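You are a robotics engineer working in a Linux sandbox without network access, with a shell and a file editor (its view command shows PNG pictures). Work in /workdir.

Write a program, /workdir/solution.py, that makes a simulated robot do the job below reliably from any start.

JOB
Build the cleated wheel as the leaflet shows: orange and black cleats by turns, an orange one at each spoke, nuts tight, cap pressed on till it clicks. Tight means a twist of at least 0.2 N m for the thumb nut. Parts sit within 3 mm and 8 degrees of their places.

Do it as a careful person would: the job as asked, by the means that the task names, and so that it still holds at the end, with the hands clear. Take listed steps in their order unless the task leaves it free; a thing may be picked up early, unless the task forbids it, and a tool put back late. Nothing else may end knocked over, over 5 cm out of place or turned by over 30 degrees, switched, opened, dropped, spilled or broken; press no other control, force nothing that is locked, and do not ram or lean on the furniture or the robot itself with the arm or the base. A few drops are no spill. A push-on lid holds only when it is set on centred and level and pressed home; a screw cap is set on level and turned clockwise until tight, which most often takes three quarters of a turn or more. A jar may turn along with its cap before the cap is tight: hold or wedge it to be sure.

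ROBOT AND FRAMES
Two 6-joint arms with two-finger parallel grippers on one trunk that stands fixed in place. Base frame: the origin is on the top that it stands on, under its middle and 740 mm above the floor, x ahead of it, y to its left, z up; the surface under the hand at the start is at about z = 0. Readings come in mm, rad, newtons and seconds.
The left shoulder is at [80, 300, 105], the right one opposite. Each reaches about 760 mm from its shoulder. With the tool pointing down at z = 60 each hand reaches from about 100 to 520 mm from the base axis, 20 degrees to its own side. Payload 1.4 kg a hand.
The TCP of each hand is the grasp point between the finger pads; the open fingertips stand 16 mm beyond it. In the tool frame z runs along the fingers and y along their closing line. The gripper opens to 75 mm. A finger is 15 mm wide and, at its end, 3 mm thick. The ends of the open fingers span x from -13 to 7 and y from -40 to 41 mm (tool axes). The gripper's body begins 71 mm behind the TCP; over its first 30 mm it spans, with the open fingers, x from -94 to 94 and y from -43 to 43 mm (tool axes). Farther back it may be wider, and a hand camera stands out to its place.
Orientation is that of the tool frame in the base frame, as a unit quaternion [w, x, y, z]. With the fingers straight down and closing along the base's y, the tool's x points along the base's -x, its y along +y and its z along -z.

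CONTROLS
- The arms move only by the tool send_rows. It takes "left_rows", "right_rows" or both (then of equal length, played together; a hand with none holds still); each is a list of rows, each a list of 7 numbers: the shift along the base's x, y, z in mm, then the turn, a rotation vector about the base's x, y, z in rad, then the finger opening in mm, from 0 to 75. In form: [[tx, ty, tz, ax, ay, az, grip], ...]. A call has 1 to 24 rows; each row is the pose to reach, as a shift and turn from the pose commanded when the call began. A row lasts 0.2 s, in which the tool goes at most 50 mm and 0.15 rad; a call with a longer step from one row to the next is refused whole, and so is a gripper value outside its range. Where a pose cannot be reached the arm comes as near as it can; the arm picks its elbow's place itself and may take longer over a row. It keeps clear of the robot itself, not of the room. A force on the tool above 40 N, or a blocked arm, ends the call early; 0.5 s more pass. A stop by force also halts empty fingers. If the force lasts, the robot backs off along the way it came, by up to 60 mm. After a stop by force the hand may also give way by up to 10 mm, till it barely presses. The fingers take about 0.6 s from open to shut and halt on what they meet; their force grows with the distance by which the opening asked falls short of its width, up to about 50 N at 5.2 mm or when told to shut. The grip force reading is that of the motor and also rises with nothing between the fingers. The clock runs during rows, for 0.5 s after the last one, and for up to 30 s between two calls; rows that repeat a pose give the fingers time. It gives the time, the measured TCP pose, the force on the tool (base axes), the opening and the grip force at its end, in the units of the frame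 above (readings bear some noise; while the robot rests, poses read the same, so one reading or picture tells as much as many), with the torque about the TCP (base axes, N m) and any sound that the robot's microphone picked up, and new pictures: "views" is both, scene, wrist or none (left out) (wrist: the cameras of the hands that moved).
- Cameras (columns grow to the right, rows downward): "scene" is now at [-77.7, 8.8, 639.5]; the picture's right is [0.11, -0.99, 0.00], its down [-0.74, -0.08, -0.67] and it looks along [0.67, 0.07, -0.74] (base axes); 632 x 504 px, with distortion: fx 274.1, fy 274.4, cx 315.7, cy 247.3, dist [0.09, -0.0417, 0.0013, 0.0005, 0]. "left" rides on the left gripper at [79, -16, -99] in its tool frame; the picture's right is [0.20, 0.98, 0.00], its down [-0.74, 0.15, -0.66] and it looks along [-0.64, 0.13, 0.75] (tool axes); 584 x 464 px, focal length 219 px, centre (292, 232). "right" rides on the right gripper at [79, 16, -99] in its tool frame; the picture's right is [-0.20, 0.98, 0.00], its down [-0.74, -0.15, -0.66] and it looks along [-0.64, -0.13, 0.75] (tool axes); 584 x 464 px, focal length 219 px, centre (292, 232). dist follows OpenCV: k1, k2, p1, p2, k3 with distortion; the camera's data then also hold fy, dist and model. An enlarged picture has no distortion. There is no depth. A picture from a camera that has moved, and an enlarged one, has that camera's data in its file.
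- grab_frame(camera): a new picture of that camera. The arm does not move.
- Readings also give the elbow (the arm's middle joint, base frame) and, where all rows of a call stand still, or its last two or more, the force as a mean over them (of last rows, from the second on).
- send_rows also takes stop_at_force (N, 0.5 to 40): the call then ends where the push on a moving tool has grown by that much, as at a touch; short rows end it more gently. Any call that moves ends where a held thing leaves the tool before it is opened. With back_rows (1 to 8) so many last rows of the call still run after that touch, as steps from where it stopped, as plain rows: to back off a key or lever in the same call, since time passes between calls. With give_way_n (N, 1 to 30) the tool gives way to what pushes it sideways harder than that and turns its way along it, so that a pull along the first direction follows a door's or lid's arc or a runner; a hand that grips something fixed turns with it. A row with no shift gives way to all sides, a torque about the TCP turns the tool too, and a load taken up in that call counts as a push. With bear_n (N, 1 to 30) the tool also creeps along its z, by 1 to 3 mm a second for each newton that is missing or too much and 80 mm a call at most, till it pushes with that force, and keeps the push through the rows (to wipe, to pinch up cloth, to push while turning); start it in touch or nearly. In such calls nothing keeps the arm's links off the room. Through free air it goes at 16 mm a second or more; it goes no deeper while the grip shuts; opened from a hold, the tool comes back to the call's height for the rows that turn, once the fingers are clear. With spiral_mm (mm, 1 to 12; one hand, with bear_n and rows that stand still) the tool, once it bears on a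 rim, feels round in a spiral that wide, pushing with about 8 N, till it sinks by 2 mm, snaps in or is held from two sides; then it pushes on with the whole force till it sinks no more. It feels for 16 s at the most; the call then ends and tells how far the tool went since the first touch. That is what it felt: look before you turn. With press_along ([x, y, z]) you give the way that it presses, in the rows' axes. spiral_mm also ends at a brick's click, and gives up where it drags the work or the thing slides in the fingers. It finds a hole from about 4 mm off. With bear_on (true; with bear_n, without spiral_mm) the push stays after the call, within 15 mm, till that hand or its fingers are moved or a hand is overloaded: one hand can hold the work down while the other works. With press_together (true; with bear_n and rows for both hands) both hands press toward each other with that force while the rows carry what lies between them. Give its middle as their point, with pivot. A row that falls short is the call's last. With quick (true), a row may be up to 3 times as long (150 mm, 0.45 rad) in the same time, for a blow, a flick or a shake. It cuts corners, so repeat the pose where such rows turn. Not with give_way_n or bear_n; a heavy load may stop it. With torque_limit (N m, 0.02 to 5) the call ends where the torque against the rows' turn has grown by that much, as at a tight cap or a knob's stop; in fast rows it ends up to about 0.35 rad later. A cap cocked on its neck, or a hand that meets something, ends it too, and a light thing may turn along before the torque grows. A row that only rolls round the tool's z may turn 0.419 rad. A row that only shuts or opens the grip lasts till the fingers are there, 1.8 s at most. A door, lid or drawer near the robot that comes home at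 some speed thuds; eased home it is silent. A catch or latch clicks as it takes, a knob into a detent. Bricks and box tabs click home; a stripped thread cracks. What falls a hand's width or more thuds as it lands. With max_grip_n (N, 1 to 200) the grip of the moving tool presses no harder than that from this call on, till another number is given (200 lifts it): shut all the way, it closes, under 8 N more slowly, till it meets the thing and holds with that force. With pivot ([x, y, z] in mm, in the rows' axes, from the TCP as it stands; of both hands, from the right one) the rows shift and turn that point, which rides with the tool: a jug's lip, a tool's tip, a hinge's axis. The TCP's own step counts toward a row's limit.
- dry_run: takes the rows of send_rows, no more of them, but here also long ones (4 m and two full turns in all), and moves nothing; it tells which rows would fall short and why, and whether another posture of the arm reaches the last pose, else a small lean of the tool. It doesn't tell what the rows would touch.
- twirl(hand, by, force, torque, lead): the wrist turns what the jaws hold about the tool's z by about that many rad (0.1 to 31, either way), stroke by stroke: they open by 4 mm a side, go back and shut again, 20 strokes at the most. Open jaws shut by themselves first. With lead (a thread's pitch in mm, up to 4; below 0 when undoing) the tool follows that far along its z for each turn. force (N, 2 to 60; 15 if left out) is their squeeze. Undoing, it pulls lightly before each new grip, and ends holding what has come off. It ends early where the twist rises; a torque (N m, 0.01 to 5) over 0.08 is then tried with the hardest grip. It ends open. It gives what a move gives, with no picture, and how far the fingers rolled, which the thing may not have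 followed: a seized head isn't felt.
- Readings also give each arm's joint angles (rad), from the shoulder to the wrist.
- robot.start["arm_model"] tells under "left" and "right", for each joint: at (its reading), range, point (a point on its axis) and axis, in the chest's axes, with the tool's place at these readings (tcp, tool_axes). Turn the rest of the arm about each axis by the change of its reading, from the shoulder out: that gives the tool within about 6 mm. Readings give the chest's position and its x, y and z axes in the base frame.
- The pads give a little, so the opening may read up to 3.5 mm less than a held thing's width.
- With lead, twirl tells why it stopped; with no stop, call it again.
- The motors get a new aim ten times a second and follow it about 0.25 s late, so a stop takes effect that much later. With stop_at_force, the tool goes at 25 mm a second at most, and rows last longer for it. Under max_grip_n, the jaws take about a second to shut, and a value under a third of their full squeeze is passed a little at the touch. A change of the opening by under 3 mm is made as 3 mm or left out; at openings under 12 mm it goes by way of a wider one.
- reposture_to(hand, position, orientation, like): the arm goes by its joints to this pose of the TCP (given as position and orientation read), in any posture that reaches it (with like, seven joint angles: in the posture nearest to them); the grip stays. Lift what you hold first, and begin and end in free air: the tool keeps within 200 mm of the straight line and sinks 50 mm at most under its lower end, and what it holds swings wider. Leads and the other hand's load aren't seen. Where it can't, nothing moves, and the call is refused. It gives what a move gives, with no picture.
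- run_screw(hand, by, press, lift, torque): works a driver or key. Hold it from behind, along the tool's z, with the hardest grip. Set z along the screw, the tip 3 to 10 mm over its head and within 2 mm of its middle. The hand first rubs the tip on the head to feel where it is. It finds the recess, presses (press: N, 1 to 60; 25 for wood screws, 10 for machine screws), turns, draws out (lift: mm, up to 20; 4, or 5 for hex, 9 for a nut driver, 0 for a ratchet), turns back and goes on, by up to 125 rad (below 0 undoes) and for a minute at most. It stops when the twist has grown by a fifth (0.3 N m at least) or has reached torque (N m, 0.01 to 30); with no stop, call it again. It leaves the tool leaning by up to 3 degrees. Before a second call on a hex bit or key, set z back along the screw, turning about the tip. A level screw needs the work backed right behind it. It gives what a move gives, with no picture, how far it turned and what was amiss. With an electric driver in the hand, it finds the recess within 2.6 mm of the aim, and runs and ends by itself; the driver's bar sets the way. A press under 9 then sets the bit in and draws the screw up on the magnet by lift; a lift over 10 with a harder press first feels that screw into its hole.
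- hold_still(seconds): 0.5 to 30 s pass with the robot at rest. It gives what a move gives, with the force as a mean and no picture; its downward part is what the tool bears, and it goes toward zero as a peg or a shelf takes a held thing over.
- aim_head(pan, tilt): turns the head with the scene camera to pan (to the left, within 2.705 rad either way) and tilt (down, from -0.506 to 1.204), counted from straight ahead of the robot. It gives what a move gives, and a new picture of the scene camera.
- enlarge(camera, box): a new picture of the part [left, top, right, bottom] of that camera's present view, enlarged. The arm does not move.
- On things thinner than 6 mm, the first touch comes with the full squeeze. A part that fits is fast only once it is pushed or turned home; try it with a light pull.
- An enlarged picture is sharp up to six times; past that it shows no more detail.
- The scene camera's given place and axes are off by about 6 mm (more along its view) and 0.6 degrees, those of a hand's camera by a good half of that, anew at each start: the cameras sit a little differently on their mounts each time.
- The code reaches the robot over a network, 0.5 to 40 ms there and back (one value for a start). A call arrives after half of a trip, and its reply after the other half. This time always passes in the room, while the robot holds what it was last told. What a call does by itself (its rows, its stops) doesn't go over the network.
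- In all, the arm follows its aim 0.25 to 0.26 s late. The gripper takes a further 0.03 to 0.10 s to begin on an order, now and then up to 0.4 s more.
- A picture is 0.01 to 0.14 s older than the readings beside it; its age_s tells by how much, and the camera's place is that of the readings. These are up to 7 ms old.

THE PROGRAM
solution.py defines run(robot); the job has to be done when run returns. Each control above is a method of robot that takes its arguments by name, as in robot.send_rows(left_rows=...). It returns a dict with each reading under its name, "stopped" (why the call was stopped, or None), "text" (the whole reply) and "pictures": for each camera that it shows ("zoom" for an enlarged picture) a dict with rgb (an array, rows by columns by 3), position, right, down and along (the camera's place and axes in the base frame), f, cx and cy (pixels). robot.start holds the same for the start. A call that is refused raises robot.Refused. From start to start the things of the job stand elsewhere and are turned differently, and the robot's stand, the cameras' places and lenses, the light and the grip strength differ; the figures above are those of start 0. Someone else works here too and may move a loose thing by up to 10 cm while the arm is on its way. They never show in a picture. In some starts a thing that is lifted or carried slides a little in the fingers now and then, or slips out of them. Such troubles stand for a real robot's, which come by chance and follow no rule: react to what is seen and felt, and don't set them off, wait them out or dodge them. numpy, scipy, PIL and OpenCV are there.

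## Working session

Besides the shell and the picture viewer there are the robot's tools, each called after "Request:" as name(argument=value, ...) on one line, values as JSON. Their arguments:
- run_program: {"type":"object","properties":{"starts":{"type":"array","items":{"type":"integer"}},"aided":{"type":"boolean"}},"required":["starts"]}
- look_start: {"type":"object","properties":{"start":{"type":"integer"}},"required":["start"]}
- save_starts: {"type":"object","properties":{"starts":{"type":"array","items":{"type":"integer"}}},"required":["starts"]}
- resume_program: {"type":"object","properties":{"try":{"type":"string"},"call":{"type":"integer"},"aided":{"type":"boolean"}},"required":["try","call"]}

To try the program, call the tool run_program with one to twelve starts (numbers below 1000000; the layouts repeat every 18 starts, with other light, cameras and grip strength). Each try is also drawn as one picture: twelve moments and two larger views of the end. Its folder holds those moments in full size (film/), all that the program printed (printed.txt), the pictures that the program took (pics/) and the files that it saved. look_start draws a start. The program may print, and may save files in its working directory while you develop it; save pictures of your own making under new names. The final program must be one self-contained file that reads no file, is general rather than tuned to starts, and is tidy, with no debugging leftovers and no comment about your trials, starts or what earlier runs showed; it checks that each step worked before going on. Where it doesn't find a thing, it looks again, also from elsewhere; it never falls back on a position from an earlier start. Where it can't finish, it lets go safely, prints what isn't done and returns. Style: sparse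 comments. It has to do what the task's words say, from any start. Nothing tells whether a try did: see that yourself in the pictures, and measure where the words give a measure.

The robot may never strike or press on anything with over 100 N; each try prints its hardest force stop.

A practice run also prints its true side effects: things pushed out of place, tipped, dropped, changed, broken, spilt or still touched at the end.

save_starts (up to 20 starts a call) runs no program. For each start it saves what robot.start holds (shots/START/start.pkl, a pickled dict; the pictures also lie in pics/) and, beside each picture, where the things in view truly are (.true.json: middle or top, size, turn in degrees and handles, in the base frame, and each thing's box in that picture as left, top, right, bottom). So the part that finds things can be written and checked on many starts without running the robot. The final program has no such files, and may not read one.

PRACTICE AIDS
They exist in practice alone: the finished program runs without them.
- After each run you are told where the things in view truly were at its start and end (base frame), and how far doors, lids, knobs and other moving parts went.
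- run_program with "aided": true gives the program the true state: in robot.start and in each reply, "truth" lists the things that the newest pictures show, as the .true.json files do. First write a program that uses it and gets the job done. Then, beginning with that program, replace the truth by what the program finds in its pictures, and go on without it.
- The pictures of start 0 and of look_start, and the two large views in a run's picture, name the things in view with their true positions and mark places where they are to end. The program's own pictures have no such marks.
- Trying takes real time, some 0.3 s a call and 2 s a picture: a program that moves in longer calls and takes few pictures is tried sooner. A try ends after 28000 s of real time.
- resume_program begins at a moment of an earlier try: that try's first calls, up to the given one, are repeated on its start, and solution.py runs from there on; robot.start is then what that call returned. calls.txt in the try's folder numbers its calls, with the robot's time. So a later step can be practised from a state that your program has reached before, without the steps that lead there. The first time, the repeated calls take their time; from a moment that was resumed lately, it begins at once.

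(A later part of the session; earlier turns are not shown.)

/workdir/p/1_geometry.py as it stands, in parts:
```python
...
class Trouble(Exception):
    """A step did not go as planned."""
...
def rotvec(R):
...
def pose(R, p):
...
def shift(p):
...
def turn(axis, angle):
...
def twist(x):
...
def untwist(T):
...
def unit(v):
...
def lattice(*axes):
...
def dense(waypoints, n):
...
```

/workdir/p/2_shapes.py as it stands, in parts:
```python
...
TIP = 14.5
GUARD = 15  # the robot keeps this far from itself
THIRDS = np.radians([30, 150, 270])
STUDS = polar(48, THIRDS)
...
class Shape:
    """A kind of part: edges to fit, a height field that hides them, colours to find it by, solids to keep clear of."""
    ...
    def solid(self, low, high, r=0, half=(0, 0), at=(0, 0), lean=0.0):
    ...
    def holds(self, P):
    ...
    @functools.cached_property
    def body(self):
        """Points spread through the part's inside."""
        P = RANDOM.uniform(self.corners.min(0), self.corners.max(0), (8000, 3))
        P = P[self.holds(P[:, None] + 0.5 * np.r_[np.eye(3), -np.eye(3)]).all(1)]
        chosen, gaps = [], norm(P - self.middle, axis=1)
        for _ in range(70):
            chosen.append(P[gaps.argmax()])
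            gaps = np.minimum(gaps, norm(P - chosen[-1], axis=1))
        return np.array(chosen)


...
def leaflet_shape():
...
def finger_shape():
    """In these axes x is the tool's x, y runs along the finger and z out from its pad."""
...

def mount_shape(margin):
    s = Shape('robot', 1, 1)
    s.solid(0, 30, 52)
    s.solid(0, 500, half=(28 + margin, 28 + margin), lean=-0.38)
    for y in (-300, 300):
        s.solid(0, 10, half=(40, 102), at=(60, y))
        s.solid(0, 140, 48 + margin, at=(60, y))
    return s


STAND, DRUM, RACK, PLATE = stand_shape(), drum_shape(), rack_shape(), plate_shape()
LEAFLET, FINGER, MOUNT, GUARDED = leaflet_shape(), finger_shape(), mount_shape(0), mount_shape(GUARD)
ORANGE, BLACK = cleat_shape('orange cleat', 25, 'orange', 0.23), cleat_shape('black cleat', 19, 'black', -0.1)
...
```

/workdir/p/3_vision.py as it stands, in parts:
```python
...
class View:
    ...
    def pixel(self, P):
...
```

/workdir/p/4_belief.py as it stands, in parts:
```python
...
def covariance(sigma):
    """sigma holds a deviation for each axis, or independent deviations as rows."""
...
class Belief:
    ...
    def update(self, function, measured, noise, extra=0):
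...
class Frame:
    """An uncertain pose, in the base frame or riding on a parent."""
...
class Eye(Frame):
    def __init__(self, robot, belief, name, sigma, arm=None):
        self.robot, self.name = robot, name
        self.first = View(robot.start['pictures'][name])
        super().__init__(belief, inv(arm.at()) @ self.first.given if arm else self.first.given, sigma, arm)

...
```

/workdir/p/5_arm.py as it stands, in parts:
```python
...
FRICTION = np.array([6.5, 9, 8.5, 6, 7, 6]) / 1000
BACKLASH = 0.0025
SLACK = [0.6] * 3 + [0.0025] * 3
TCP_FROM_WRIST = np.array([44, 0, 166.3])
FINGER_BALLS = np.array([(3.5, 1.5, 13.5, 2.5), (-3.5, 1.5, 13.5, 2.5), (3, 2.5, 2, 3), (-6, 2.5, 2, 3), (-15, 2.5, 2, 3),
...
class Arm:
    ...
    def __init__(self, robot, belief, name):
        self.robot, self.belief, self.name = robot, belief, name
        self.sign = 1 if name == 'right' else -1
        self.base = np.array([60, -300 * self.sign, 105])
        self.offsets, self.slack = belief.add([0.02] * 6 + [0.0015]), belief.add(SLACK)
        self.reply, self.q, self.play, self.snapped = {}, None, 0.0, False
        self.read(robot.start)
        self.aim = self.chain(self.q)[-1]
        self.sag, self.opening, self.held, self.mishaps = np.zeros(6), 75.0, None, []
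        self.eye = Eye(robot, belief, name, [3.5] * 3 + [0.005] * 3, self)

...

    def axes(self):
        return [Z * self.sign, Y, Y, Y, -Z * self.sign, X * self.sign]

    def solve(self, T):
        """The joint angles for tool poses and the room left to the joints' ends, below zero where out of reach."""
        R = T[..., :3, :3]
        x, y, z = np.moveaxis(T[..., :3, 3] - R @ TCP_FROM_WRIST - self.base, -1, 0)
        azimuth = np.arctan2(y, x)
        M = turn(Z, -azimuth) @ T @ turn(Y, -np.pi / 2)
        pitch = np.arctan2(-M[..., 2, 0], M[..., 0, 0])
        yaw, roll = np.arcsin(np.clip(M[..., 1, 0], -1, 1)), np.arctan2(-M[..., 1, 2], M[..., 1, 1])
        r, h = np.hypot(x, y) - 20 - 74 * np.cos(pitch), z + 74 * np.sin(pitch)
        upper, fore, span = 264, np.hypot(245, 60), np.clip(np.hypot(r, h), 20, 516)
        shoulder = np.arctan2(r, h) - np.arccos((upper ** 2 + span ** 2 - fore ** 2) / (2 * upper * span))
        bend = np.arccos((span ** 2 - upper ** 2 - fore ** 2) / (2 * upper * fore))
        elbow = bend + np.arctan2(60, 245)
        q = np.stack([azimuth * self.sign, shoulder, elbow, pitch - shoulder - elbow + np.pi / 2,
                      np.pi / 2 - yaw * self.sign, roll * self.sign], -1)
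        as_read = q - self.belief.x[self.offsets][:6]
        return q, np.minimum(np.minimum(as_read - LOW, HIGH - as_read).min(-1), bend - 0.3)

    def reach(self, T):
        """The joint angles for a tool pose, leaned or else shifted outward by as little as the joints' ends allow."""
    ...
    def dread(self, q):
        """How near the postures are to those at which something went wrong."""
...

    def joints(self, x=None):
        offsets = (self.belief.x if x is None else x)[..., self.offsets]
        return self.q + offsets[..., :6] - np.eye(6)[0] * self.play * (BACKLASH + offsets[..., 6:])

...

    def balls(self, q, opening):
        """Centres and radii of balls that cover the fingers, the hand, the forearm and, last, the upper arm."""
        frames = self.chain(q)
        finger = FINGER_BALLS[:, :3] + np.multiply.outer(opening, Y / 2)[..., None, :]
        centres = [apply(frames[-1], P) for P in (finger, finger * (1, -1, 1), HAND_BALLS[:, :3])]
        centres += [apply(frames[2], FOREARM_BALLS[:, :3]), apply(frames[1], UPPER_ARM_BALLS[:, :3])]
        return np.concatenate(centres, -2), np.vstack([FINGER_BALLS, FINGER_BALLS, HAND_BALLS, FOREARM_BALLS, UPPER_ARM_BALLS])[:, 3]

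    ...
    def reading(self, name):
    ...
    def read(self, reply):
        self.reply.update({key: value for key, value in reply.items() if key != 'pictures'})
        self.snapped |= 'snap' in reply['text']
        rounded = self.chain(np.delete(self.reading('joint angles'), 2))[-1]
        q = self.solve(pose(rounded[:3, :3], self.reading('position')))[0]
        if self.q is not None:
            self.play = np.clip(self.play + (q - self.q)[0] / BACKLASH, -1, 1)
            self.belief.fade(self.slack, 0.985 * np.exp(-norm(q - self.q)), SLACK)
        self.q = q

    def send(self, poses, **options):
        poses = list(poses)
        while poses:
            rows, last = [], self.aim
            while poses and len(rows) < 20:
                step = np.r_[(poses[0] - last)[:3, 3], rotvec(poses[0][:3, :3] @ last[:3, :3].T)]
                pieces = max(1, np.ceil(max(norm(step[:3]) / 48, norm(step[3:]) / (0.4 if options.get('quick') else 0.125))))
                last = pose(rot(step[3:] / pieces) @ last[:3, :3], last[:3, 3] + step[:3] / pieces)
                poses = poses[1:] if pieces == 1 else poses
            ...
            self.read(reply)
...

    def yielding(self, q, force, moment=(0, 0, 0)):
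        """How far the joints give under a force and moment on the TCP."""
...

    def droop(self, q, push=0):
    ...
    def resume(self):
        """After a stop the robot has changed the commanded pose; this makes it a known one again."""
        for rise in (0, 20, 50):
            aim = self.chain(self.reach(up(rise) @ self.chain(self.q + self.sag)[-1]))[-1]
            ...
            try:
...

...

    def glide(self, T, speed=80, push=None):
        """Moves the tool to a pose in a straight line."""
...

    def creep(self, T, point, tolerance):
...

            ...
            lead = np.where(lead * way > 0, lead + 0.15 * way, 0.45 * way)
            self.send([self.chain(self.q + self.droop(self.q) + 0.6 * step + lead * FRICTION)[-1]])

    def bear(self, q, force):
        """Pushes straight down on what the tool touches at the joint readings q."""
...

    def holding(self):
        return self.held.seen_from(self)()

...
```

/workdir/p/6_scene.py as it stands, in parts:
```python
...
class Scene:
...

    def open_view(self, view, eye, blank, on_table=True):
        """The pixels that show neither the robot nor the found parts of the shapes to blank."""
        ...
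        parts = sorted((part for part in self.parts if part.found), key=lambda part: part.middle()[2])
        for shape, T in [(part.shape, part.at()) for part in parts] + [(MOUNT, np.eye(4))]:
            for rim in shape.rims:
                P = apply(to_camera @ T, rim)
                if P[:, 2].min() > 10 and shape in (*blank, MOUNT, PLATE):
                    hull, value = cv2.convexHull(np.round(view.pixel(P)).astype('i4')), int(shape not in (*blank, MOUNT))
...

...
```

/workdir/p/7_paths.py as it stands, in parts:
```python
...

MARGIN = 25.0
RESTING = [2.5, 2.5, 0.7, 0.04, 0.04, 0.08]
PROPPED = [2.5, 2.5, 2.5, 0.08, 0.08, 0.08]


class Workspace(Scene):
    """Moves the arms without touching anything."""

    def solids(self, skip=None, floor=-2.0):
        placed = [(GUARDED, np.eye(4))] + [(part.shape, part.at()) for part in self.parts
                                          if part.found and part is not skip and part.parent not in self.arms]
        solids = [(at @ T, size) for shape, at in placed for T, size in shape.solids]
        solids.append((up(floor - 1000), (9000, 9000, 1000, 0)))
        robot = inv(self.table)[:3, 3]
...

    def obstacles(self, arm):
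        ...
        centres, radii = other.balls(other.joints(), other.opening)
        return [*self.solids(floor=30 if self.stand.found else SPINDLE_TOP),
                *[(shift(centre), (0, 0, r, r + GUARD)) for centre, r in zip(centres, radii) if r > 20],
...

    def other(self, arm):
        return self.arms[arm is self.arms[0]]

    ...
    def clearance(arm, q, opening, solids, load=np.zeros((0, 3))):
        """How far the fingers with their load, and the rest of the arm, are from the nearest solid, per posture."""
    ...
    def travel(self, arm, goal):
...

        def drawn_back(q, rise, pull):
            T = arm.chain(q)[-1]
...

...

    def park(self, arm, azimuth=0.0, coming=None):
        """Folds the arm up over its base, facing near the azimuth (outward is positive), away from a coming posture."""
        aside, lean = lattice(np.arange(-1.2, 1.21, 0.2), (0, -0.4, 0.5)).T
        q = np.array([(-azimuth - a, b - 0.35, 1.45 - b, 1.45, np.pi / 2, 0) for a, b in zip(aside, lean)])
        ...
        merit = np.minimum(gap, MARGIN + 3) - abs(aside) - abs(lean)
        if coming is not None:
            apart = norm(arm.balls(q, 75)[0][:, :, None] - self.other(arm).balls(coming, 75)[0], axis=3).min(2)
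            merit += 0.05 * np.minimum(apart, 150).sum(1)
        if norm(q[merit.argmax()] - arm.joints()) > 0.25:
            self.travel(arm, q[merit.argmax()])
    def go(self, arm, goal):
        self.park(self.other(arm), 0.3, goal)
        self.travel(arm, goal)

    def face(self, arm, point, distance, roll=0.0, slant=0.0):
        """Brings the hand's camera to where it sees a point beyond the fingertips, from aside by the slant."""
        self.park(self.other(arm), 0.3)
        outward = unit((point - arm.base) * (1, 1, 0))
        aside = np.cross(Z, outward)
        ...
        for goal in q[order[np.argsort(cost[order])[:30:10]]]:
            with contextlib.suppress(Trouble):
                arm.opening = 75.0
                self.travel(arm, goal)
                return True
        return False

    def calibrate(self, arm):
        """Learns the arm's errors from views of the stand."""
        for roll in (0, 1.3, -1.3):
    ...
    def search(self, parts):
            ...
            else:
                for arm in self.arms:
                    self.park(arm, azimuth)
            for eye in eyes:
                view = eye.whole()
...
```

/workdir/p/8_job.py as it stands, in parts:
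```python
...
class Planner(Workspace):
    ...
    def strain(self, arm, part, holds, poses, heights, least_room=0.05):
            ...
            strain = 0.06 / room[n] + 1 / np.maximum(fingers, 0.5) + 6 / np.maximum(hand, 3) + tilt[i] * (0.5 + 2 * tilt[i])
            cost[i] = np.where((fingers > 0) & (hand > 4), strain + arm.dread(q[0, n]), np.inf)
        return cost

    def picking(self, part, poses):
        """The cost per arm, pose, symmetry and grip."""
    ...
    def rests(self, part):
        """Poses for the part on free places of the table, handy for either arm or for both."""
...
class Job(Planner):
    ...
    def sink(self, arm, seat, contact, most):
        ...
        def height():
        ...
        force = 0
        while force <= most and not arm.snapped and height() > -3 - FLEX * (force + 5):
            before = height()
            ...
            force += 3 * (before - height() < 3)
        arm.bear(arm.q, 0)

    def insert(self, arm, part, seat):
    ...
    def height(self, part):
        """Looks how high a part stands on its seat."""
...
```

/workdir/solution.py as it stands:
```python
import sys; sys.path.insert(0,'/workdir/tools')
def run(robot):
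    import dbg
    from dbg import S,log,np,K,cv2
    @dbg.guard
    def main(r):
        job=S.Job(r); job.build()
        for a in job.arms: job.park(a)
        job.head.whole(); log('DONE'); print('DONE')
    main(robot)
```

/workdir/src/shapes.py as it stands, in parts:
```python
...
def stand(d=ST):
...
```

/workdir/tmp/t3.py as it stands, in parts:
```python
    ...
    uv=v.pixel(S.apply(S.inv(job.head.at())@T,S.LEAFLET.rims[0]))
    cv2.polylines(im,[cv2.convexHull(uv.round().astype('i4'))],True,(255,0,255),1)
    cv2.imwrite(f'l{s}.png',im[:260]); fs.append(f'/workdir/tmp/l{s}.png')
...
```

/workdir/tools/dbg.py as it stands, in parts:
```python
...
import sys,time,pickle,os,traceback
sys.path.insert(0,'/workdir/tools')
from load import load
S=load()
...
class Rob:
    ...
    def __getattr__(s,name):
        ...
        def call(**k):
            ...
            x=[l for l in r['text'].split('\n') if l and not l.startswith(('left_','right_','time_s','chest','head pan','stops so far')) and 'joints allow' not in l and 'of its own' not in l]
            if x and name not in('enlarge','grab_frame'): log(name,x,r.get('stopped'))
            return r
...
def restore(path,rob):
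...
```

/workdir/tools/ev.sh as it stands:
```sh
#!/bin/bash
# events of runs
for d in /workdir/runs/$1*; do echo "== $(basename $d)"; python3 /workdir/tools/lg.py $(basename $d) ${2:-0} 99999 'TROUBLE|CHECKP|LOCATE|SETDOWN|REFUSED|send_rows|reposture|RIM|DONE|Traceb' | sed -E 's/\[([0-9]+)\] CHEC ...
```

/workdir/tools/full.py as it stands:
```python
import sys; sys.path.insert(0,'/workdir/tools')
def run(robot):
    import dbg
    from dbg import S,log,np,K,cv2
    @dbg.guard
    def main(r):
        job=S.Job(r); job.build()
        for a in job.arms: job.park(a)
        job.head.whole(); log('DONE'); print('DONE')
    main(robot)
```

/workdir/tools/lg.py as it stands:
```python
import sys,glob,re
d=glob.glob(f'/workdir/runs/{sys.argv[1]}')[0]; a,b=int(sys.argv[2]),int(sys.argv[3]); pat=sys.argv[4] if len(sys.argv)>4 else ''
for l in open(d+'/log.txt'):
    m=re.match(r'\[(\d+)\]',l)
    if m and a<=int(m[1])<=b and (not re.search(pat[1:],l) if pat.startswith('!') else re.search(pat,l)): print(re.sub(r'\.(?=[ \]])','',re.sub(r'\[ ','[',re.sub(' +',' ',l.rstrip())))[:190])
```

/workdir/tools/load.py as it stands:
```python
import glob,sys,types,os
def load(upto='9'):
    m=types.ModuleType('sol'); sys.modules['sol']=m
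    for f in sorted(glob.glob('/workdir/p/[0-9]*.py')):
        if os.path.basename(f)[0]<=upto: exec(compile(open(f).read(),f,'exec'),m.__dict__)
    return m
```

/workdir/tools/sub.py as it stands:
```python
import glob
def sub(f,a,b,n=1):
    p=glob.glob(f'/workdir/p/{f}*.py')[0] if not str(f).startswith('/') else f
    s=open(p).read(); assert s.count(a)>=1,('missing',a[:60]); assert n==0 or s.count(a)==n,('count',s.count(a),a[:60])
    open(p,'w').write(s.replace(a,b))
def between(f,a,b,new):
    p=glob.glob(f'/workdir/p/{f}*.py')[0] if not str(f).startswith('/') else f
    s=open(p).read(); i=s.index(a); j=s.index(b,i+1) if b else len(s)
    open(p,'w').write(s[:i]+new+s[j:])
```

```bash
cd /workdir && cat > tmp/p4.py <<'E'
import sys; sys.path.insert(0,'/workdir/tools')
from sub import *
sub(5,"BACKLASH = 0.0025\n","BACKLASH = 0.002\nBEND = np.array([0, 7, 5, 7, 3, 0]) / 1000  # by which a level link hangs lower than its joint reads\n")
between(5,"        self.offsets, self.slack = belief.add(","    def axes(",'''        self.mount = Frame(belief, shift(self.base) @ turn(Y, -0.015), [15, 15, 15, 0.005, 0.008, 0.012])
        self.offsets, self.bends = belief.add([0, 0.012, 0.01, 0.045, 0.035, 0.06]), belief.add(0.6 * BEND)
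        self.slack = belief.add(SLACK)
        self.reply, self.q, self.play, self.snapped = {}, None, 0.0, False
        self.read(robot.start)
        self.aim = self.as_read(self.q)
        self.sag, self.opening, self.held, self.mishaps = np.zeros(6), 75.0, None, []
        self.eye = Eye(robot, belief, name, [3.5] * 3 + [0.005] * 3, self)
        belief.update(self.at, self.aim, covariance([2, 2, 2, 1, 1, 1]))

    def chain(self, q, mount=None):
        """The frames of the six joints, each turning about its own axis in axes(), and of the tool."""
        steps = [(0, 0, 0), (20, 0, 0), (0, 0, 264), (245, 0, 60), (74, 0, 0), (0, 0, 0)]
        turns = np.moveaxis(q - np.array([0, 0, 1, 0, 1, 0]) * np.pi / 2, -1, 0)
        links = [shift(step) @ turn(axis, angle) for step, axis, angle in zip(steps, self.axes(), turns)]
        links[0] = (self.mount.at() if mount is None else mount) @ links[0]
        return list(itertools.accumulate(links + [turn(Y, np.pi / 2) @ shift(TCP_FROM_WRIST)], np.matmul))

    def as_read(self, q):
        return self.chain(q, shift(self.base))[-1]

''')
between(5,"    def solve(self, T):","        pitch = np.arctan2",'''    def solve(self, T, mount=None):
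        """The joint angles for tool poses and the room left to the joints' ends, below zero where out of reach."""
        T = inv(self.mount.at() if mount is None else mount) @ T
        x, y, z = np.moveaxis(T[..., :3, 3] - T[..., :3, :3] @ TCP_FROM_WRIST, -1, 0)
        azimuth = np.arctan2(y, x)
        M = turn(Z, -azimuth) @ T @ turn(Y, -np.pi / 2)
''')
sub(5,"as_read = q - self.belief.x[self.offsets][:6]","as_read = q - self.error(q, self.belief.x)")
between(5,"    def joints(self","    def balls(",'''    def error(self, q, x):
        """By how much the true joint angles exceed their readings."""
        lever = np.concatenate([0 * q[..., :1], np.sin(np.cumsum(q[..., 1:4], -1)), np.cos(q[..., 4:])], -1)
        return x[..., self.offsets] + (BEND + x[..., self.bends]) * lever

    def joints(self, x=None):
        return self.q + self.error(self.q, self.belief.x if x is None else x) - np.eye(6)[0] * self.play * BACKLASH

    def at(self, x=None):
        x = self.belief.x if x is None else x
        return self.chain(self.joints(x), self.mount.at(x))[-1] @ twist(x[..., self.slack])

''')
sub(5,"""        rounded = self.chain(np.delete(self.reading('joint angles'), 2))[-1]
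        q = self.solve(pose(rounded[:3, :3], self.reading('position')))[0]
""","""        rounded = self.as_read(np.delete(self.reading('joint angles'), 2))
        q = self.solve(pose(rounded[:3, :3], self.reading('position')), shift(self.base))[0]
""")
between(5,"    def send(self","    def yielding(",'''    def rows(self, poses):
        rows = np.c_[(poses - self.aim)[:, :3, 3], rotvec(poses[:, :3, :3] @ self.aim[:3, :3].T), [self.opening] * len(poses)]
        return {f'{self.name}_rows': rows.tolist()}

    def send(self, poses, **options):
        path = [self.aim]
        for T in poses:
            last = path[-1]
            step, swing = (T - last)[:3, 3], rotvec(T[:3, :3] @ last[:3, :3].T)
            pieces = int(max(norm(step) / 48, norm(swing) / (0.4 if options.get('quick') else 0.125))) + 1
            path += [pose(rot(swing * k) @ last[:3, :3], last[:3, 3] + step * k) for k in np.arange(1, pieces + 1) / pieces]
        for first in range(1, len(path), 20):
            part = np.array(path[first:first + 20])
            reply = self.robot.send_rows(**self.rows(part), **options)
            self.read(reply)
            self.aim = part[-1]
            if reply['stopped'] or 'out of reach' in reply['text']:
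                self.resume()
                raise Trouble(f"the {self.name} arm stopped: {reply['stopped'] or 'out of reach'}")

''')
between(5,"        for rise in (0, 20, 50):","    def glide(",'''        self.aim = self.as_read(self.q - self.yielding(self.q, self.reading('contact_force'), self.reading('moment')))
        for rise in (0, 20, 50):
            q = self.reach(up(rise) @ self.at())
            aim = self.as_read(q - self.error(q, self.belief.x) + self.sag)
            quaternion = np.roll(Rotation.from_matrix(aim[:3, :3]).as_quat(), 1)
            with contextlib.suppress(self.robot.Refused):
                self.read(self.robot.reposture_to(hand=self.name, position=aim[:3, 3].tolist(), orientation=quaternion.tolist(),
                                                  like=self.reading('joint angles').tolist()))
                self.aim = aim
                return

    def commands(self, waypoints, speed=200, push=0, rate=0.55):
        """The poses to ask for on a way through joint waypoints, leading each joint by its friction."""
        start = self.joints()
        q = dense([start, *waypoints], 12)
        T = self.chain(q)[-1]
        steps = untwist(inv(T[:-1]) @ T[1:])
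        rows = np.r_[0, np.cumsum(5 * np.maximum(norm(steps[:, :3], axis=1) / speed, norm(steps[:, 3:], axis=1) / rate) + 1e-9)]
        n = np.arange(int(rows[-1]) + 3)
        pace = np.cumsum(np.minimum(np.minimum(n, n[::-1]) + 1, 3))
        q = np.array([np.interp(pace / pace[-1] * rows[-1], rows, joint) for joint in q.T]).T
        way = np.clip(np.diff(q, axis=0, prepend=[start]) / 1e-4, -1, 1)
        return self.as_read(np.clip(q - self.error(q, self.belief.x) + self.droop(q[-1], push) + FRICTION * way, LOW, HIGH))

    def allows(self, waypoints):
        poses = self.commands(waypoints)
        with contextlib.suppress(self.robot.Refused):
            return 'fall short' not in self.robot.dry_run(**self.rows(poses[np.linspace(0, len(poses) - 1, 24).astype(int)]))['text']

    def follow(self, waypoints, speed=200, push=None, rate=0.55):
        """Moves through joint waypoints. push is a downward force, where the tool is in touch."""
        self.send(self.commands(waypoints, speed, push or 0, rate), quick=rate > 0.6)
        if push is None:
            self.sag = np.clip(self.sag + 0.12 * np.clip(waypoints[-1] - self.joints(), -0.02, 0.02), -0.06, 0.06)

''')
sub(5,"self.send([self.chain(self.q + self.droop(self.q) + 0.6 * step + lead * FRICTION)[-1]])","self.send([self.as_read(self.q + self.droop(self.q) + 0.6 * step + lead * FRICTION)])")
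between(5,"    def bear(","    def holding(",'''    def relax(self):
        way = untwist(inv(self.aim) @ self.as_read(self.q + self.sag))
        self.send(self.aim @ twist(np.outer(np.linspace(0.2, 1, 5), way)))

''')
sub(8,"arm.bear(arm.q, 0)","arm.relax()")
sub(4,"inv(arm.at()) @ self.first.given","inv(arm.aim) @ self.first.given")
between(7,"        def drawn_back(","    def park(",'''        def drawn_back(q, rise, pull, aside=0):
            T = arm.chain(q)[-1]
            inward = unit((arm.base - T[:3, 3]) * (1, 1, 0))
            with contextlib.suppress(Trouble):
                return arm.reach(shift(rise * Z + pull * inward + aside * np.cross(Z, inward)) @ T)
            return q

        def batches():
            yield 1, [[]]
            ends = [(drawn_back(start, *way), drawn_back(goal, *way)) for way in lattice((0, 30, 70, 120), (0, 70, 150))]
            yield 1, [vias for a, b in ends for vias in ([a], [b], [a, b])]
            for tolerance in (10, 20, 1000):
                ways = RANDOM.uniform((-20, -100, -60), (250, 250, 60), (50, 2, 3))
                yield tolerance, [[drawn_back(start, *a), drawn_back(goal, *b)] for a, b in ways]

        def judge(vias):
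            q = dense([start, *vias, goal], 24)
            gap = np.minimum(*self.clearance(arm, q, opening, solids, load))
            far = np.r_[0, np.cumsum(norm(np.diff(q, axis=0) * (300, 300, 300, 150, 150, 80), axis=1))]
            need = np.minimum(MARGIN, np.minimum(gap[0] + 0.2 * far, gap[-1] + 0.2 * (far[-1] - far)) - 3)
            lack = np.maximum(need - gap, 0).max() if gap.min() > min(gap[0], gap[-1], 8) - 4 else np.inf
            return far[-1] + 100 * lack, lack, vias

        routes = []
        for tolerance, batch in batches():
            routes = sorted([*routes, *map(judge, batch)], key=lambda route: (route[1] > tolerance, route[0]))
            for _ in range(min(6, sum(lack <= tolerance for _, lack, _ in routes))):
                way = [*routes.pop(0)[2], goal]
                if arm.allows(way):
                    return arm.follow(way)
        arm.mishaps.append(goal)
        raise Trouble(f'no clear way for the {arm.name} arm')

''')
between(7,"        if coming is not None:","        if norm(q[merit",'''        for posture in (other.joints(), *coming):
            apart = norm(arm.balls(q, 75)[0][:, :, None] - other.balls(posture, 75)[0], axis=3).min(2)
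            merit += 0.05 * np.minimum(apart, 150).sum(1)
''')
sub(7,"""coming=None):
        \"\"\"Folds the arm up over its base, facing near the azimuth (outward is positive), away from a coming posture.\"\"\"
""","""coming=()):
        \"\"\"Folds the arm up over its base, facing near the azimuth (outward is positive), clear of the other's postures.\"\"\"
        other = self.other(arm)
""")
sub(7,"""        self.park(self.other(arm), 0.3, goal)
        self.travel(arm, goal)
""","""        with contextlib.suppress(Trouble):
            self.park(self.other(arm), 0.3, [goal])
        self.travel(arm, goal)

    def park_both(self, azimuth=0.0):
        for arm in sorted(self.arms, key=lambda arm: arm.at()[2, 3]):
            self.park(arm, azimuth)
""")
sub(7,"""                for arm in self.arms:
                    self.park(arm, azimuth)
""","""                self.park_both(azimuth)
""")
sub(7,"""        for arm in self.arms:
            self.park(arm)
""","""        self.park_both()
""")
sub(7,"""        self.park(self.other(arm), 0.3)
        outward""","""        with contextlib.suppress(Trouble):
            self.park(self.other(arm), 0.3)
        outward""")
sub(8,"""            cost[i] = np.where((fingers > 0) & (hand > 4), strain + arm.dread(q[0, n]), np.inf)
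""","""            crossing = np.maximum(norm(tools[i][:, :3, 3] - arm.base, axis=1) - 400, 0) * (tools[i][:, 0, 3] < 80) / 30
            cost[i] = np.where((fingers > 0) & (hand > 4), strain + crossing + arm.dread(q[0, n]), np.inf)
""")
sub(8,"and not arm.snapped and height() >","and not arm.snapped and arm.reading('contact_force')[2] < 34 and height() >")
sub('/workdir/tools/dbg.py',"if x and name not in('enlarge','grab_frame')","if x and name not in('enlarge','grab_frame') and 'every row' not in x[0]")
sub('/workdir/tools/full.py',"for a in job.arms: job.park(a)","job.park_both()")
E
cat > tmp/t10.py <<'E'
import sys,time,glob; sys.path.insert(0,'/workdir/tools')
import os; os.chdir('/workdir/tmp')
import dbg; from dbg import S,np
job=dbg.restore(f'/workdir/runs/039_start13/ck/253.pkl',None)
p=[c for c in job.cleats if not c.seat][0]; seat=[s for s in job.steps()[1][1] if s.at()[0,3]<170][0]; a=job.arms[0]; G=p.shape.grips
q,room=a.solve(S.up([24,54])[:,None]@seat.at()@G.poses); f,h=job.clearance(a,q[0],G.widths+14,job.solids(p))
R=job.rests(p); at=job.picking(p,R).min(2).min(1)
for k in np.flatnonzero(room.min(0)>-.1): print(k,G.poses[k][:3,2].round(2),room[:,k],f[k].round(1),h[k].round(),at[0,k].round(1))
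E
python3 tmp/t10.py; python3 tmp/p4.py
```

```text
40 [ 0.    0.74 -0.67] [0.28 0.09] -10.2 14.0 2.2
41 [ 0.    0.81 -0.59] [0.56 0.44] -13.5 9.0 3.0
42 [ 0.    0.87 -0.5 ] [0.76 0.67] -11.6 7.0 inf
46 [-0.17  0.72 -0.67] [0.31 0.12] -16.9 12.0 2.2
47 [-0.18  0.79 -0.59] [0.58 0.46] -17.4 5.0 3.0
48 [-0.2   0.84 -0.5 ] [0.77 0.69] -20.6 -3.0 inf
53 [ 0.18  0.79 -0.59] [0.45 0.31] -4.3 21.0 2.0
54 [ 0.2   0.84 -0.5 ] [0.66 0.56] -2.9 22.0 1.6
84 [ 0.    0.97 -0.26] [1.11 1.07] -10.5 3.0 inf
85 [0. 1. 0.] [0.59 0.68] -7.2 -30.0 inf
88 [-0.22  0.94 -0.26] [1.1  1.08] -25.2 -8.0 inf
89 [-0.23  0.97  0.  ] [0.59 0.68] -22.0 -30.0 inf
92 [ 0.22  0.94 -0.26] [1.03 0.98] -1.0 3.0 1.0
93 [0.23 0.97 0.  ] [0.63 0.72] -5.0 -30.0 0.6
```

```bash
cd /workdir && cat > tmp/p5.py <<'E'
import sys; sys.path.insert(0,'/workdir/tools')
from sub import *
between(2,"def mount_shape","STAND, DRUM",'''def robot_shapes():
    post, foot = Shape('camera post', 1, 1), Shape('foot of an arm', 1, 1)
    post.solid(0, 30, 52)
    post.solid(0, 500, half=(28, 28), lean=-0.38)
    foot.solid(-105, -95, half=(40, 102))
    foot.solid(-105, 35, 42)
    return post, foot


''')
sub(2,"LEAFLET, FINGER, MOUNT, GUARDED = leaflet_shape(), finger_shape(), mount_shape(0), mount_shape(GUARD)","LEAFLET, FINGER, (POST, FOOT) = leaflet_shape(), finger_shape(), robot_shapes()")
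sub(2,"GUARD = 15  # the robot keeps this far from itself\n","")
sub(7,"MARGIN = 25.0\n","MARGIN = 25.0\nGUARD = 20.0  # the robot keeps about this far from itself\n")
sub(6,"for part in parts] + [(MOUNT, np.eye(4))]:","for part in parts] + self.body():")
between(6,"                if P[:, 2].min() > 10 and shape in","                    cv2.polylines","""                if P[:, 2].min() > 10 and shape in (*blank, POST, FOOT, PLATE):
                    hull, value = cv2.convexHull(np.round(view.pixel(P)).astype('i4')), int(shape not in (*blank, POST, FOOT))
""")
sub(6,"    def open_view(","""    def body(self):
        return [(POST, np.eye(4))] + [(FOOT, arm.mount.at()) for arm in self.arms]

    def open_view(""")
between(7,"        placed = [(GUARDED","        solids.append((up(floor","""        solids = placed(self.body() + [(part.shape, part.at()) for part in self.parts
                                       if part.found and part is not skip and part.parent not in self.arms])
""")
sub(7,"class Workspace(Scene):","""def placed(shapes):
    return [(at @ T, size) for shape, at in shapes for T, size in shape.solids]


class Workspace(Scene):""")
between(7,"        return [*self.solids(floor=30","    def other(","""        own = placed(self.body()) + [(other.at() @ shift((-44, 0, -45)), (50, 50, 70, 0))]
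        own += [(shift(centre), (0, 0, r, r)) for centre, r in zip(centres, radii) if r > 20]
        return self.solids(floor=30 if self.stand.found else SPINDLE_TOP) + [(T, (x, y, z, r + GUARD)) for T, (x, y, z, r) in own]

""")
between(8,"            crossing = np.maximum(","        return cost\n","""            own = np.minimum(*self.clearance(arm, q[0, n], holds.widths[i[2]] + FINGER_ROOM, placed(self.body())))
            across = np.maximum(norm(tools[i][:, :3, 3] - arm.base, axis=1) - 400, 0) * (tools[i][:, 0, 3] < arm.base[0] + 20)
            strain += np.maximum(GUARD + 5 - own, 0) / 6 + across / 30 + arm.dread(q[0, n])
            cost[i] = np.where((fingers > 0) & (hand > 4), strain, np.inf)
""")
E
python3 tmp/p5.py; cp tools/full.py solution.py; python3 tmp/t3.py 0
```

```text
0 True [536.  24.] 0.0
```

Request:
run_program(starts=[5,11,13])

```text
start 5: the program ran to its end; ended at 635 s after 1213 calls; force stops 0; side effects: none; picture: runs/040_start5/film.png
truly, at the start (base frame, mm): wheel drum middle [120.0, -107.0, 23.0], turned -15.0 degrees; tall cleat middle [413.0, -284.0, 27.0], turned -62.0 degrees; low cleat middle [460.0, -372.0, 27.0], turned -62.0 degrees; tall cleat middle [436.0, -328.0, 27.0], turned -62.0 degrees; low cleat middle [484.0, -416.0, 27.0], turned -62.0 degrees; tall cleat middle [457.0, -260.0, 27.0], turned -62.0 degrees; low cleat middle [504.0, -348.0, 27.0], turned -62.0 degrees; tall cleat middle [480.0, -304.0, 27.0], turned -62.0 degrees; low cleat middle [528.0, -392.0, 27.0], turned -62.0 degrees; tall cleat middle [501.0, -237.0, 27.0], turned -62.0 degrees; low cleat middle [548.0, -325.0, 27.0], turned -62.0 degrees; tall cleat middle [524.0, -281.0, 27.0], turned -62.0 degrees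; low cleat middle [572.0, -369.0, 27.0], turned -62.0 degrees; clamp plate middle [-72.0, 185.0, 8.0], turned -53.0 degrees; flanged bearing middle [45.0, 103.0, 11.0], turned -65.0 degrees; thumb nut middle [546.0, -497.0, 13.0], turned -46.0 degrees
truly, at the end (base frame, mm): wheel drum middle [318.0, -212.0, 58.0], turned -45.0 degrees; tall cleat middle [338.0, -288.0, 58.0], turned -78.0 degrees; tall cleat middle [394.0, -232.0, 58.0], turned -15.0 degrees; low cleat middle [390.0, -192.0, 58.0], turned 15.0 degrees; low cleat middle [371.0, -265.0, 58.0], turned -47.0 degrees; clamp plate middle [149.0, -84.0, 8.0], turned -150.0 degrees; flanged bearing middle [45.0, 103.0, 11.0], turned -65.0 degrees; thumb nut middle [546.0, -497.0, 13.0], turned -46.0 degrees; thumb nut middle [632.0, -447.0, 13.0], turned -44.0 degrees; thumb nut middle [654.0, -278.0, 13.0], turned -54.0 degrees; hub cap middle [195.0, 43.0, 8.0], turned -55.0 degrees; leaflet middle [506.0, 19.0, 133.0], turned -36.0 degrees; cleat holder middle [492.0, -326.0, 7.0], turned -62.0 degrees
e "/workdir/p/7_paths.py", line 106, in go
    self.travel(arm, goal)
    ~~~~~~~~~~~^^^^^^^^^^^
  File "/workdir/p/7_paths.py", line 88, in travel
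    raise Trouble(f'no clear way for the {arm.name} arm')
sol.Trouble: no clear way for the right arm

start 11: the program ran to its end; ended at 651 s after 890 calls; force stops 0; side effects: none; picture: runs/040_start11/film.png
truly, at the start (base frame, mm): wheel drum middle [159.0, -49.0, 23.0], turned -41.0 degrees; tall cleat middle [399.0, -300.0, 27.0], turned -38.0 degrees; low cleat middle [478.0, -362.0, 27.0], turned -38.0 degrees; tall cleat middle [438.0, -331.0, 27.0], turned -38.0 degrees; low cleat middle [517.0, -393.0, 27.0], turned -38.0 degrees; tall cleat middle [430.0, -261.0, 27.0], turned -38.0 degrees; low cleat middle [509.0, -323.0, 27.0], turned -38.0 degrees; tall cleat middle [469.0, -292.0, 27.0], turned -38.0 degrees; low cleat middle [548.0, -354.0, 27.0], turned -38.0 degrees; tall cleat middle [461.0, -221.0, 27.0], turned -38.0 degrees; low cleat middle [540.0, -283.0, 27.0], turned -38.0 degrees; tall cleat middle [500.0, -252.0, 27.0], turned -38.0 degrees; low cleat middle [579.0, -314.0, 27.0], turned -38.0 degrees; clamp plate middle [-102.0, 150.0, 8.0], turned -91.0 degrees; flanged bearing middle [70.0, 55.0, 11.0], turned -39.0 degrees; thumb nut middle [460.0, -444.0, 13.0], turned -58.0 degrees
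truly, at the end (base frame, mm): wheel drum middle [318.0, -212.0, 58.0], turned -165.0 degrees; tall cleat middle [337.0, -288.0, 58.0], turned -76.0 degrees; low cleat middle [298.0, -285.0, 58.0], turned -104.0 degrees; tall cleat middle [242.0, -192.0, 58.0], turned 166.0 degrees; low cleat middle [265.0, -159.0, 58.0], turned 135.0 degrees; tall cleat middle [262.0, -267.0, 58.0], turned -135.0 degrees; tall cleat middle [298.0, -136.0, 58.0], turned 105.0 degrees; low cleat middle [245.0, -231.0, 58.0], turned -165.0 degrees; tall cleat middle [373.0, -157.0, 58.0], turned 43.0 degrees; low cleat middle [337.0, -140.0, 58.0], turned 75.0 degrees; clamp plate middle [318.0, -212.0, 89.0], turned -45.0 degrees; flanged bearing middle [70.0, 55.0, 11.0], turned -39.0 degrees; thumb nut middle [702.0, -252.0, 12.0], turned 29.0 degrees; hub cap middle [232.0, 81.0, 8.0], turned -11.0 degrees; cleat holder middle [489.0, -307.0, 7.0], turned -38.0 degrees; leaflet middle [486.0, 31.0, 133.0], turned -43.0 degrees
lf.pick(part, *self.choose_grip(part, seat))
                     ~~~~~~~~~~~~~~~~^^^^^^^^^^^^
  File "/workdir/p/8_job.py", line 92, in choose_grip
    raise Trouble(f'no way to take the {part.shape.name}')
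sol.Trouble: no way to take the thumb nut

start 13: the program ran to its end; ended at 800 s after 1144 calls; force stops 0; side effects: none; picture: runs/040_start13/film.png
truly, at the start (base frame, mm): wheel drum middle [170.0, -80.0, 23.0], turned -58.0 degrees; tall cleat middle [169.0, -440.0, 27.0], turned -94.0 degrees; low cleat middle [162.0, -539.0, 27.0], turned -94.0 degrees; tall cleat middle [166.0, -489.0, 27.0], turned -94.0 degrees; low cleat middle [158.0, -589.0, 27.0], turned -94.0 degrees; tall cleat middle [219.0, -443.0, 27.0], turned -94.0 degrees; low cleat middle [212.0, -543.0, 27.0], turned -94.0 degrees; tall cleat middle [215.0, -493.0, 27.0], turned -94.0 degrees; low cleat middle [208.0, -593.0, 27.0], turned -94.0 degrees; tall cleat middle [269.0, -447.0, 27.0], turned -94.0 degrees; low cleat middle [262.0, -547.0, 27.0], turned -94.0 degrees; tall cleat middle [265.0, -497.0, 27.0], turned -94.0 degrees; low cleat middle [258.0, -597.0, 27.0], turned -94.0 degrees; clamp plate middle [192.0, 146.0, 8.0], turned -96.0 degrees; flanged bearing middle [472.0, 44.0, 11.0], turned -63.0 degrees; thumb nut middle [216.0, -661.0, 13.0], turned -76.0 degrees
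truly, at the end (base frame, mm): wheel drum middle [224.0, -325.0, 58.0], turned -90.0 degrees; tall cleat middle [186.0, -257.0, 58.0], turned 119.0 degrees; low cleat middle [162.0, -539.0, 27.0], turned -94.0 degrees; tall cleat middle [263.0, -393.0, 58.0], turned -61.0 degrees; low cleat middle [159.0, -288.0, 58.0], turned 150.0 degrees; tall cleat middle [303.0, -325.0, 58.0], turned 0.0 degrees; low cleat middle [224.0, -401.0, 58.0], turned -90.0 degrees; tall cleat middle [264.0, -258.0, 58.0], turned 60.0 degrees; low cleat middle [319.0, -340.0, 9.0], turned 88.0 degrees; low cleat middle [224.0, -250.0, 58.0], turned 90.0 degrees; clamp plate middle [192.0, 146.0, 8.0], turned -96.0 degrees; flanged bearing middle [472.0, 44.0, 11.0], turned -63.0 degrees; thumb nut middle [216.0, -661.0, 13.0], turned -76.0 degrees; thumb nut middle [359.0, -594.0, 13.0], turned -75.0 degrees; thumb nut middle [211.0, -736.0, 13.0], turned -67.0 degrees; hub cap middle [371.0, -5.0, 8.0], turned -78.0 degrees
.pick(part, *self.choose_grip(part, seat))
                     ~~~~~~~~~~~~~~~~^^^^^^^^^^^^
  File "/workdir/p/8_job.py", line 92, in choose_grip
    raise Trouble(f'no way to take the {part.shape.name}')
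sol.Trouble: no way to take the black cleat
```

```bash
cd /workdir; tools/ev.sh 040 0 1000; grep -c dry_run runs/040*/log.txt
```

```text
== 040_start11
142;180;[216] TROUBLE no clear way for the right arm;[241] TROUBLE no clear way for the right arm;[242] SETDOWN;282;320;359;392;430;464;500;[537] TROUBLE no clear way for the right arm;[562] TROUBLE no clear way for the right arm;[563] SETDOWN;608;649;693;731;765;[778] SETDOWN;[822] TROUBLE no clear way for the right arm;856;[868] send_rows ['stopped in row 6 (right hand): the held thing left the tool;[869] TROUBLE the right arm stopped: stopped in row 6 (right hand): the held thing left the tool;[888] LOCATE thumb nut [704 -256 10] True [705.9 -252.7 9.1] [-0.39 0.86 0.33];[888] TROUBLE no way to take the thumb nut;[890] TROUBLE no way to take the thumb nut;[890] TROUBLE no way to take the thumb nut;[890] TROUBLE no way to take the thumb nut;[890] TROUBLE no way to take the thumb nut;[890] TROUBLE no way to take the thumb nut;[890] TROUBLE no way to take the thumb nut;[890] TROUBLE no way to take the thumb nut;[890] TROUBLE no way to take the thumb nut;[890] Traceback (most recent cal

== 040_start13
129;167;200;267;303;341;[352] SETDOWN;[400] TROUBLE no clear way for the right arm;[425] TROUBLE no clear way for the right arm;[426] SETDOWN;[482] RIM;502;[518] SETDOWN;[540] TROUBLE no clear way for the right arm;[542] SETDOWN;624;[641] SETDOWN;[677] RIM;695;[719] TROUBLE no clear way for the right arm;[745] TROUBLE no clear way for the right arm;[769] TROUBLE no clear way for the right arm;[793] TROUBLE no clear way for the right arm;[805] SETDOWN;[829] TROUBLE no clear way for the right arm;[830] SETDOWN;884;[920] TROUBLE no clear way for the right arm;[945] TROUBLE no clear way for the right arm;[946] SETDOWN;995;1032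;[1045] send_rows ['heard: thud', 'stopped in row 11 (right hand): the held thing left the tool;[1046] TROUBLE the right arm stopped: stopped in row 11 (right hand): the held thing left the tool;[1060] LOCATE black cleat [144 336 10] False [102.8 336 15.4] [-0.38 0.15 -0.91];[1064] LOCATE black cleat [148 -316 10] False [148.9 -309.7 23.8] [0.25 -0.59 -0.77];[1077] LO

== 040_start5
144;204;[230] RIM;249;293;323;363;401;435;469;514;554;616;662;[700] TROUBLE no clear way for the right arm;[725] TROUBLE no clear way for the right arm;[726] SETDOWN;777;[783] TROUBLE the clamp plate is not where it was;[802] SETDOWN;[859] TROUBLE no clear way for the right arm;[904] TROUBLE no clear way for the right arm;[942] TROUBLE no clear way for the right arm;[988] TROUBLE no clear way for the right arm;[1026] TROUBLE no clear way for the right arm;[1075] TROUBLE no clear way for the right arm;[1124] TROUBLE no clear way for the right arm;[1164] TROUBLE no clear way for the right arm;[1213] TROUBLE no clear way for the right arm;[1213] Traceback (most recent call last):;

runs/040_start11/log.txt:211
runs/040_start13/log.txt:297
runs/040_start5/log.txt:545
```

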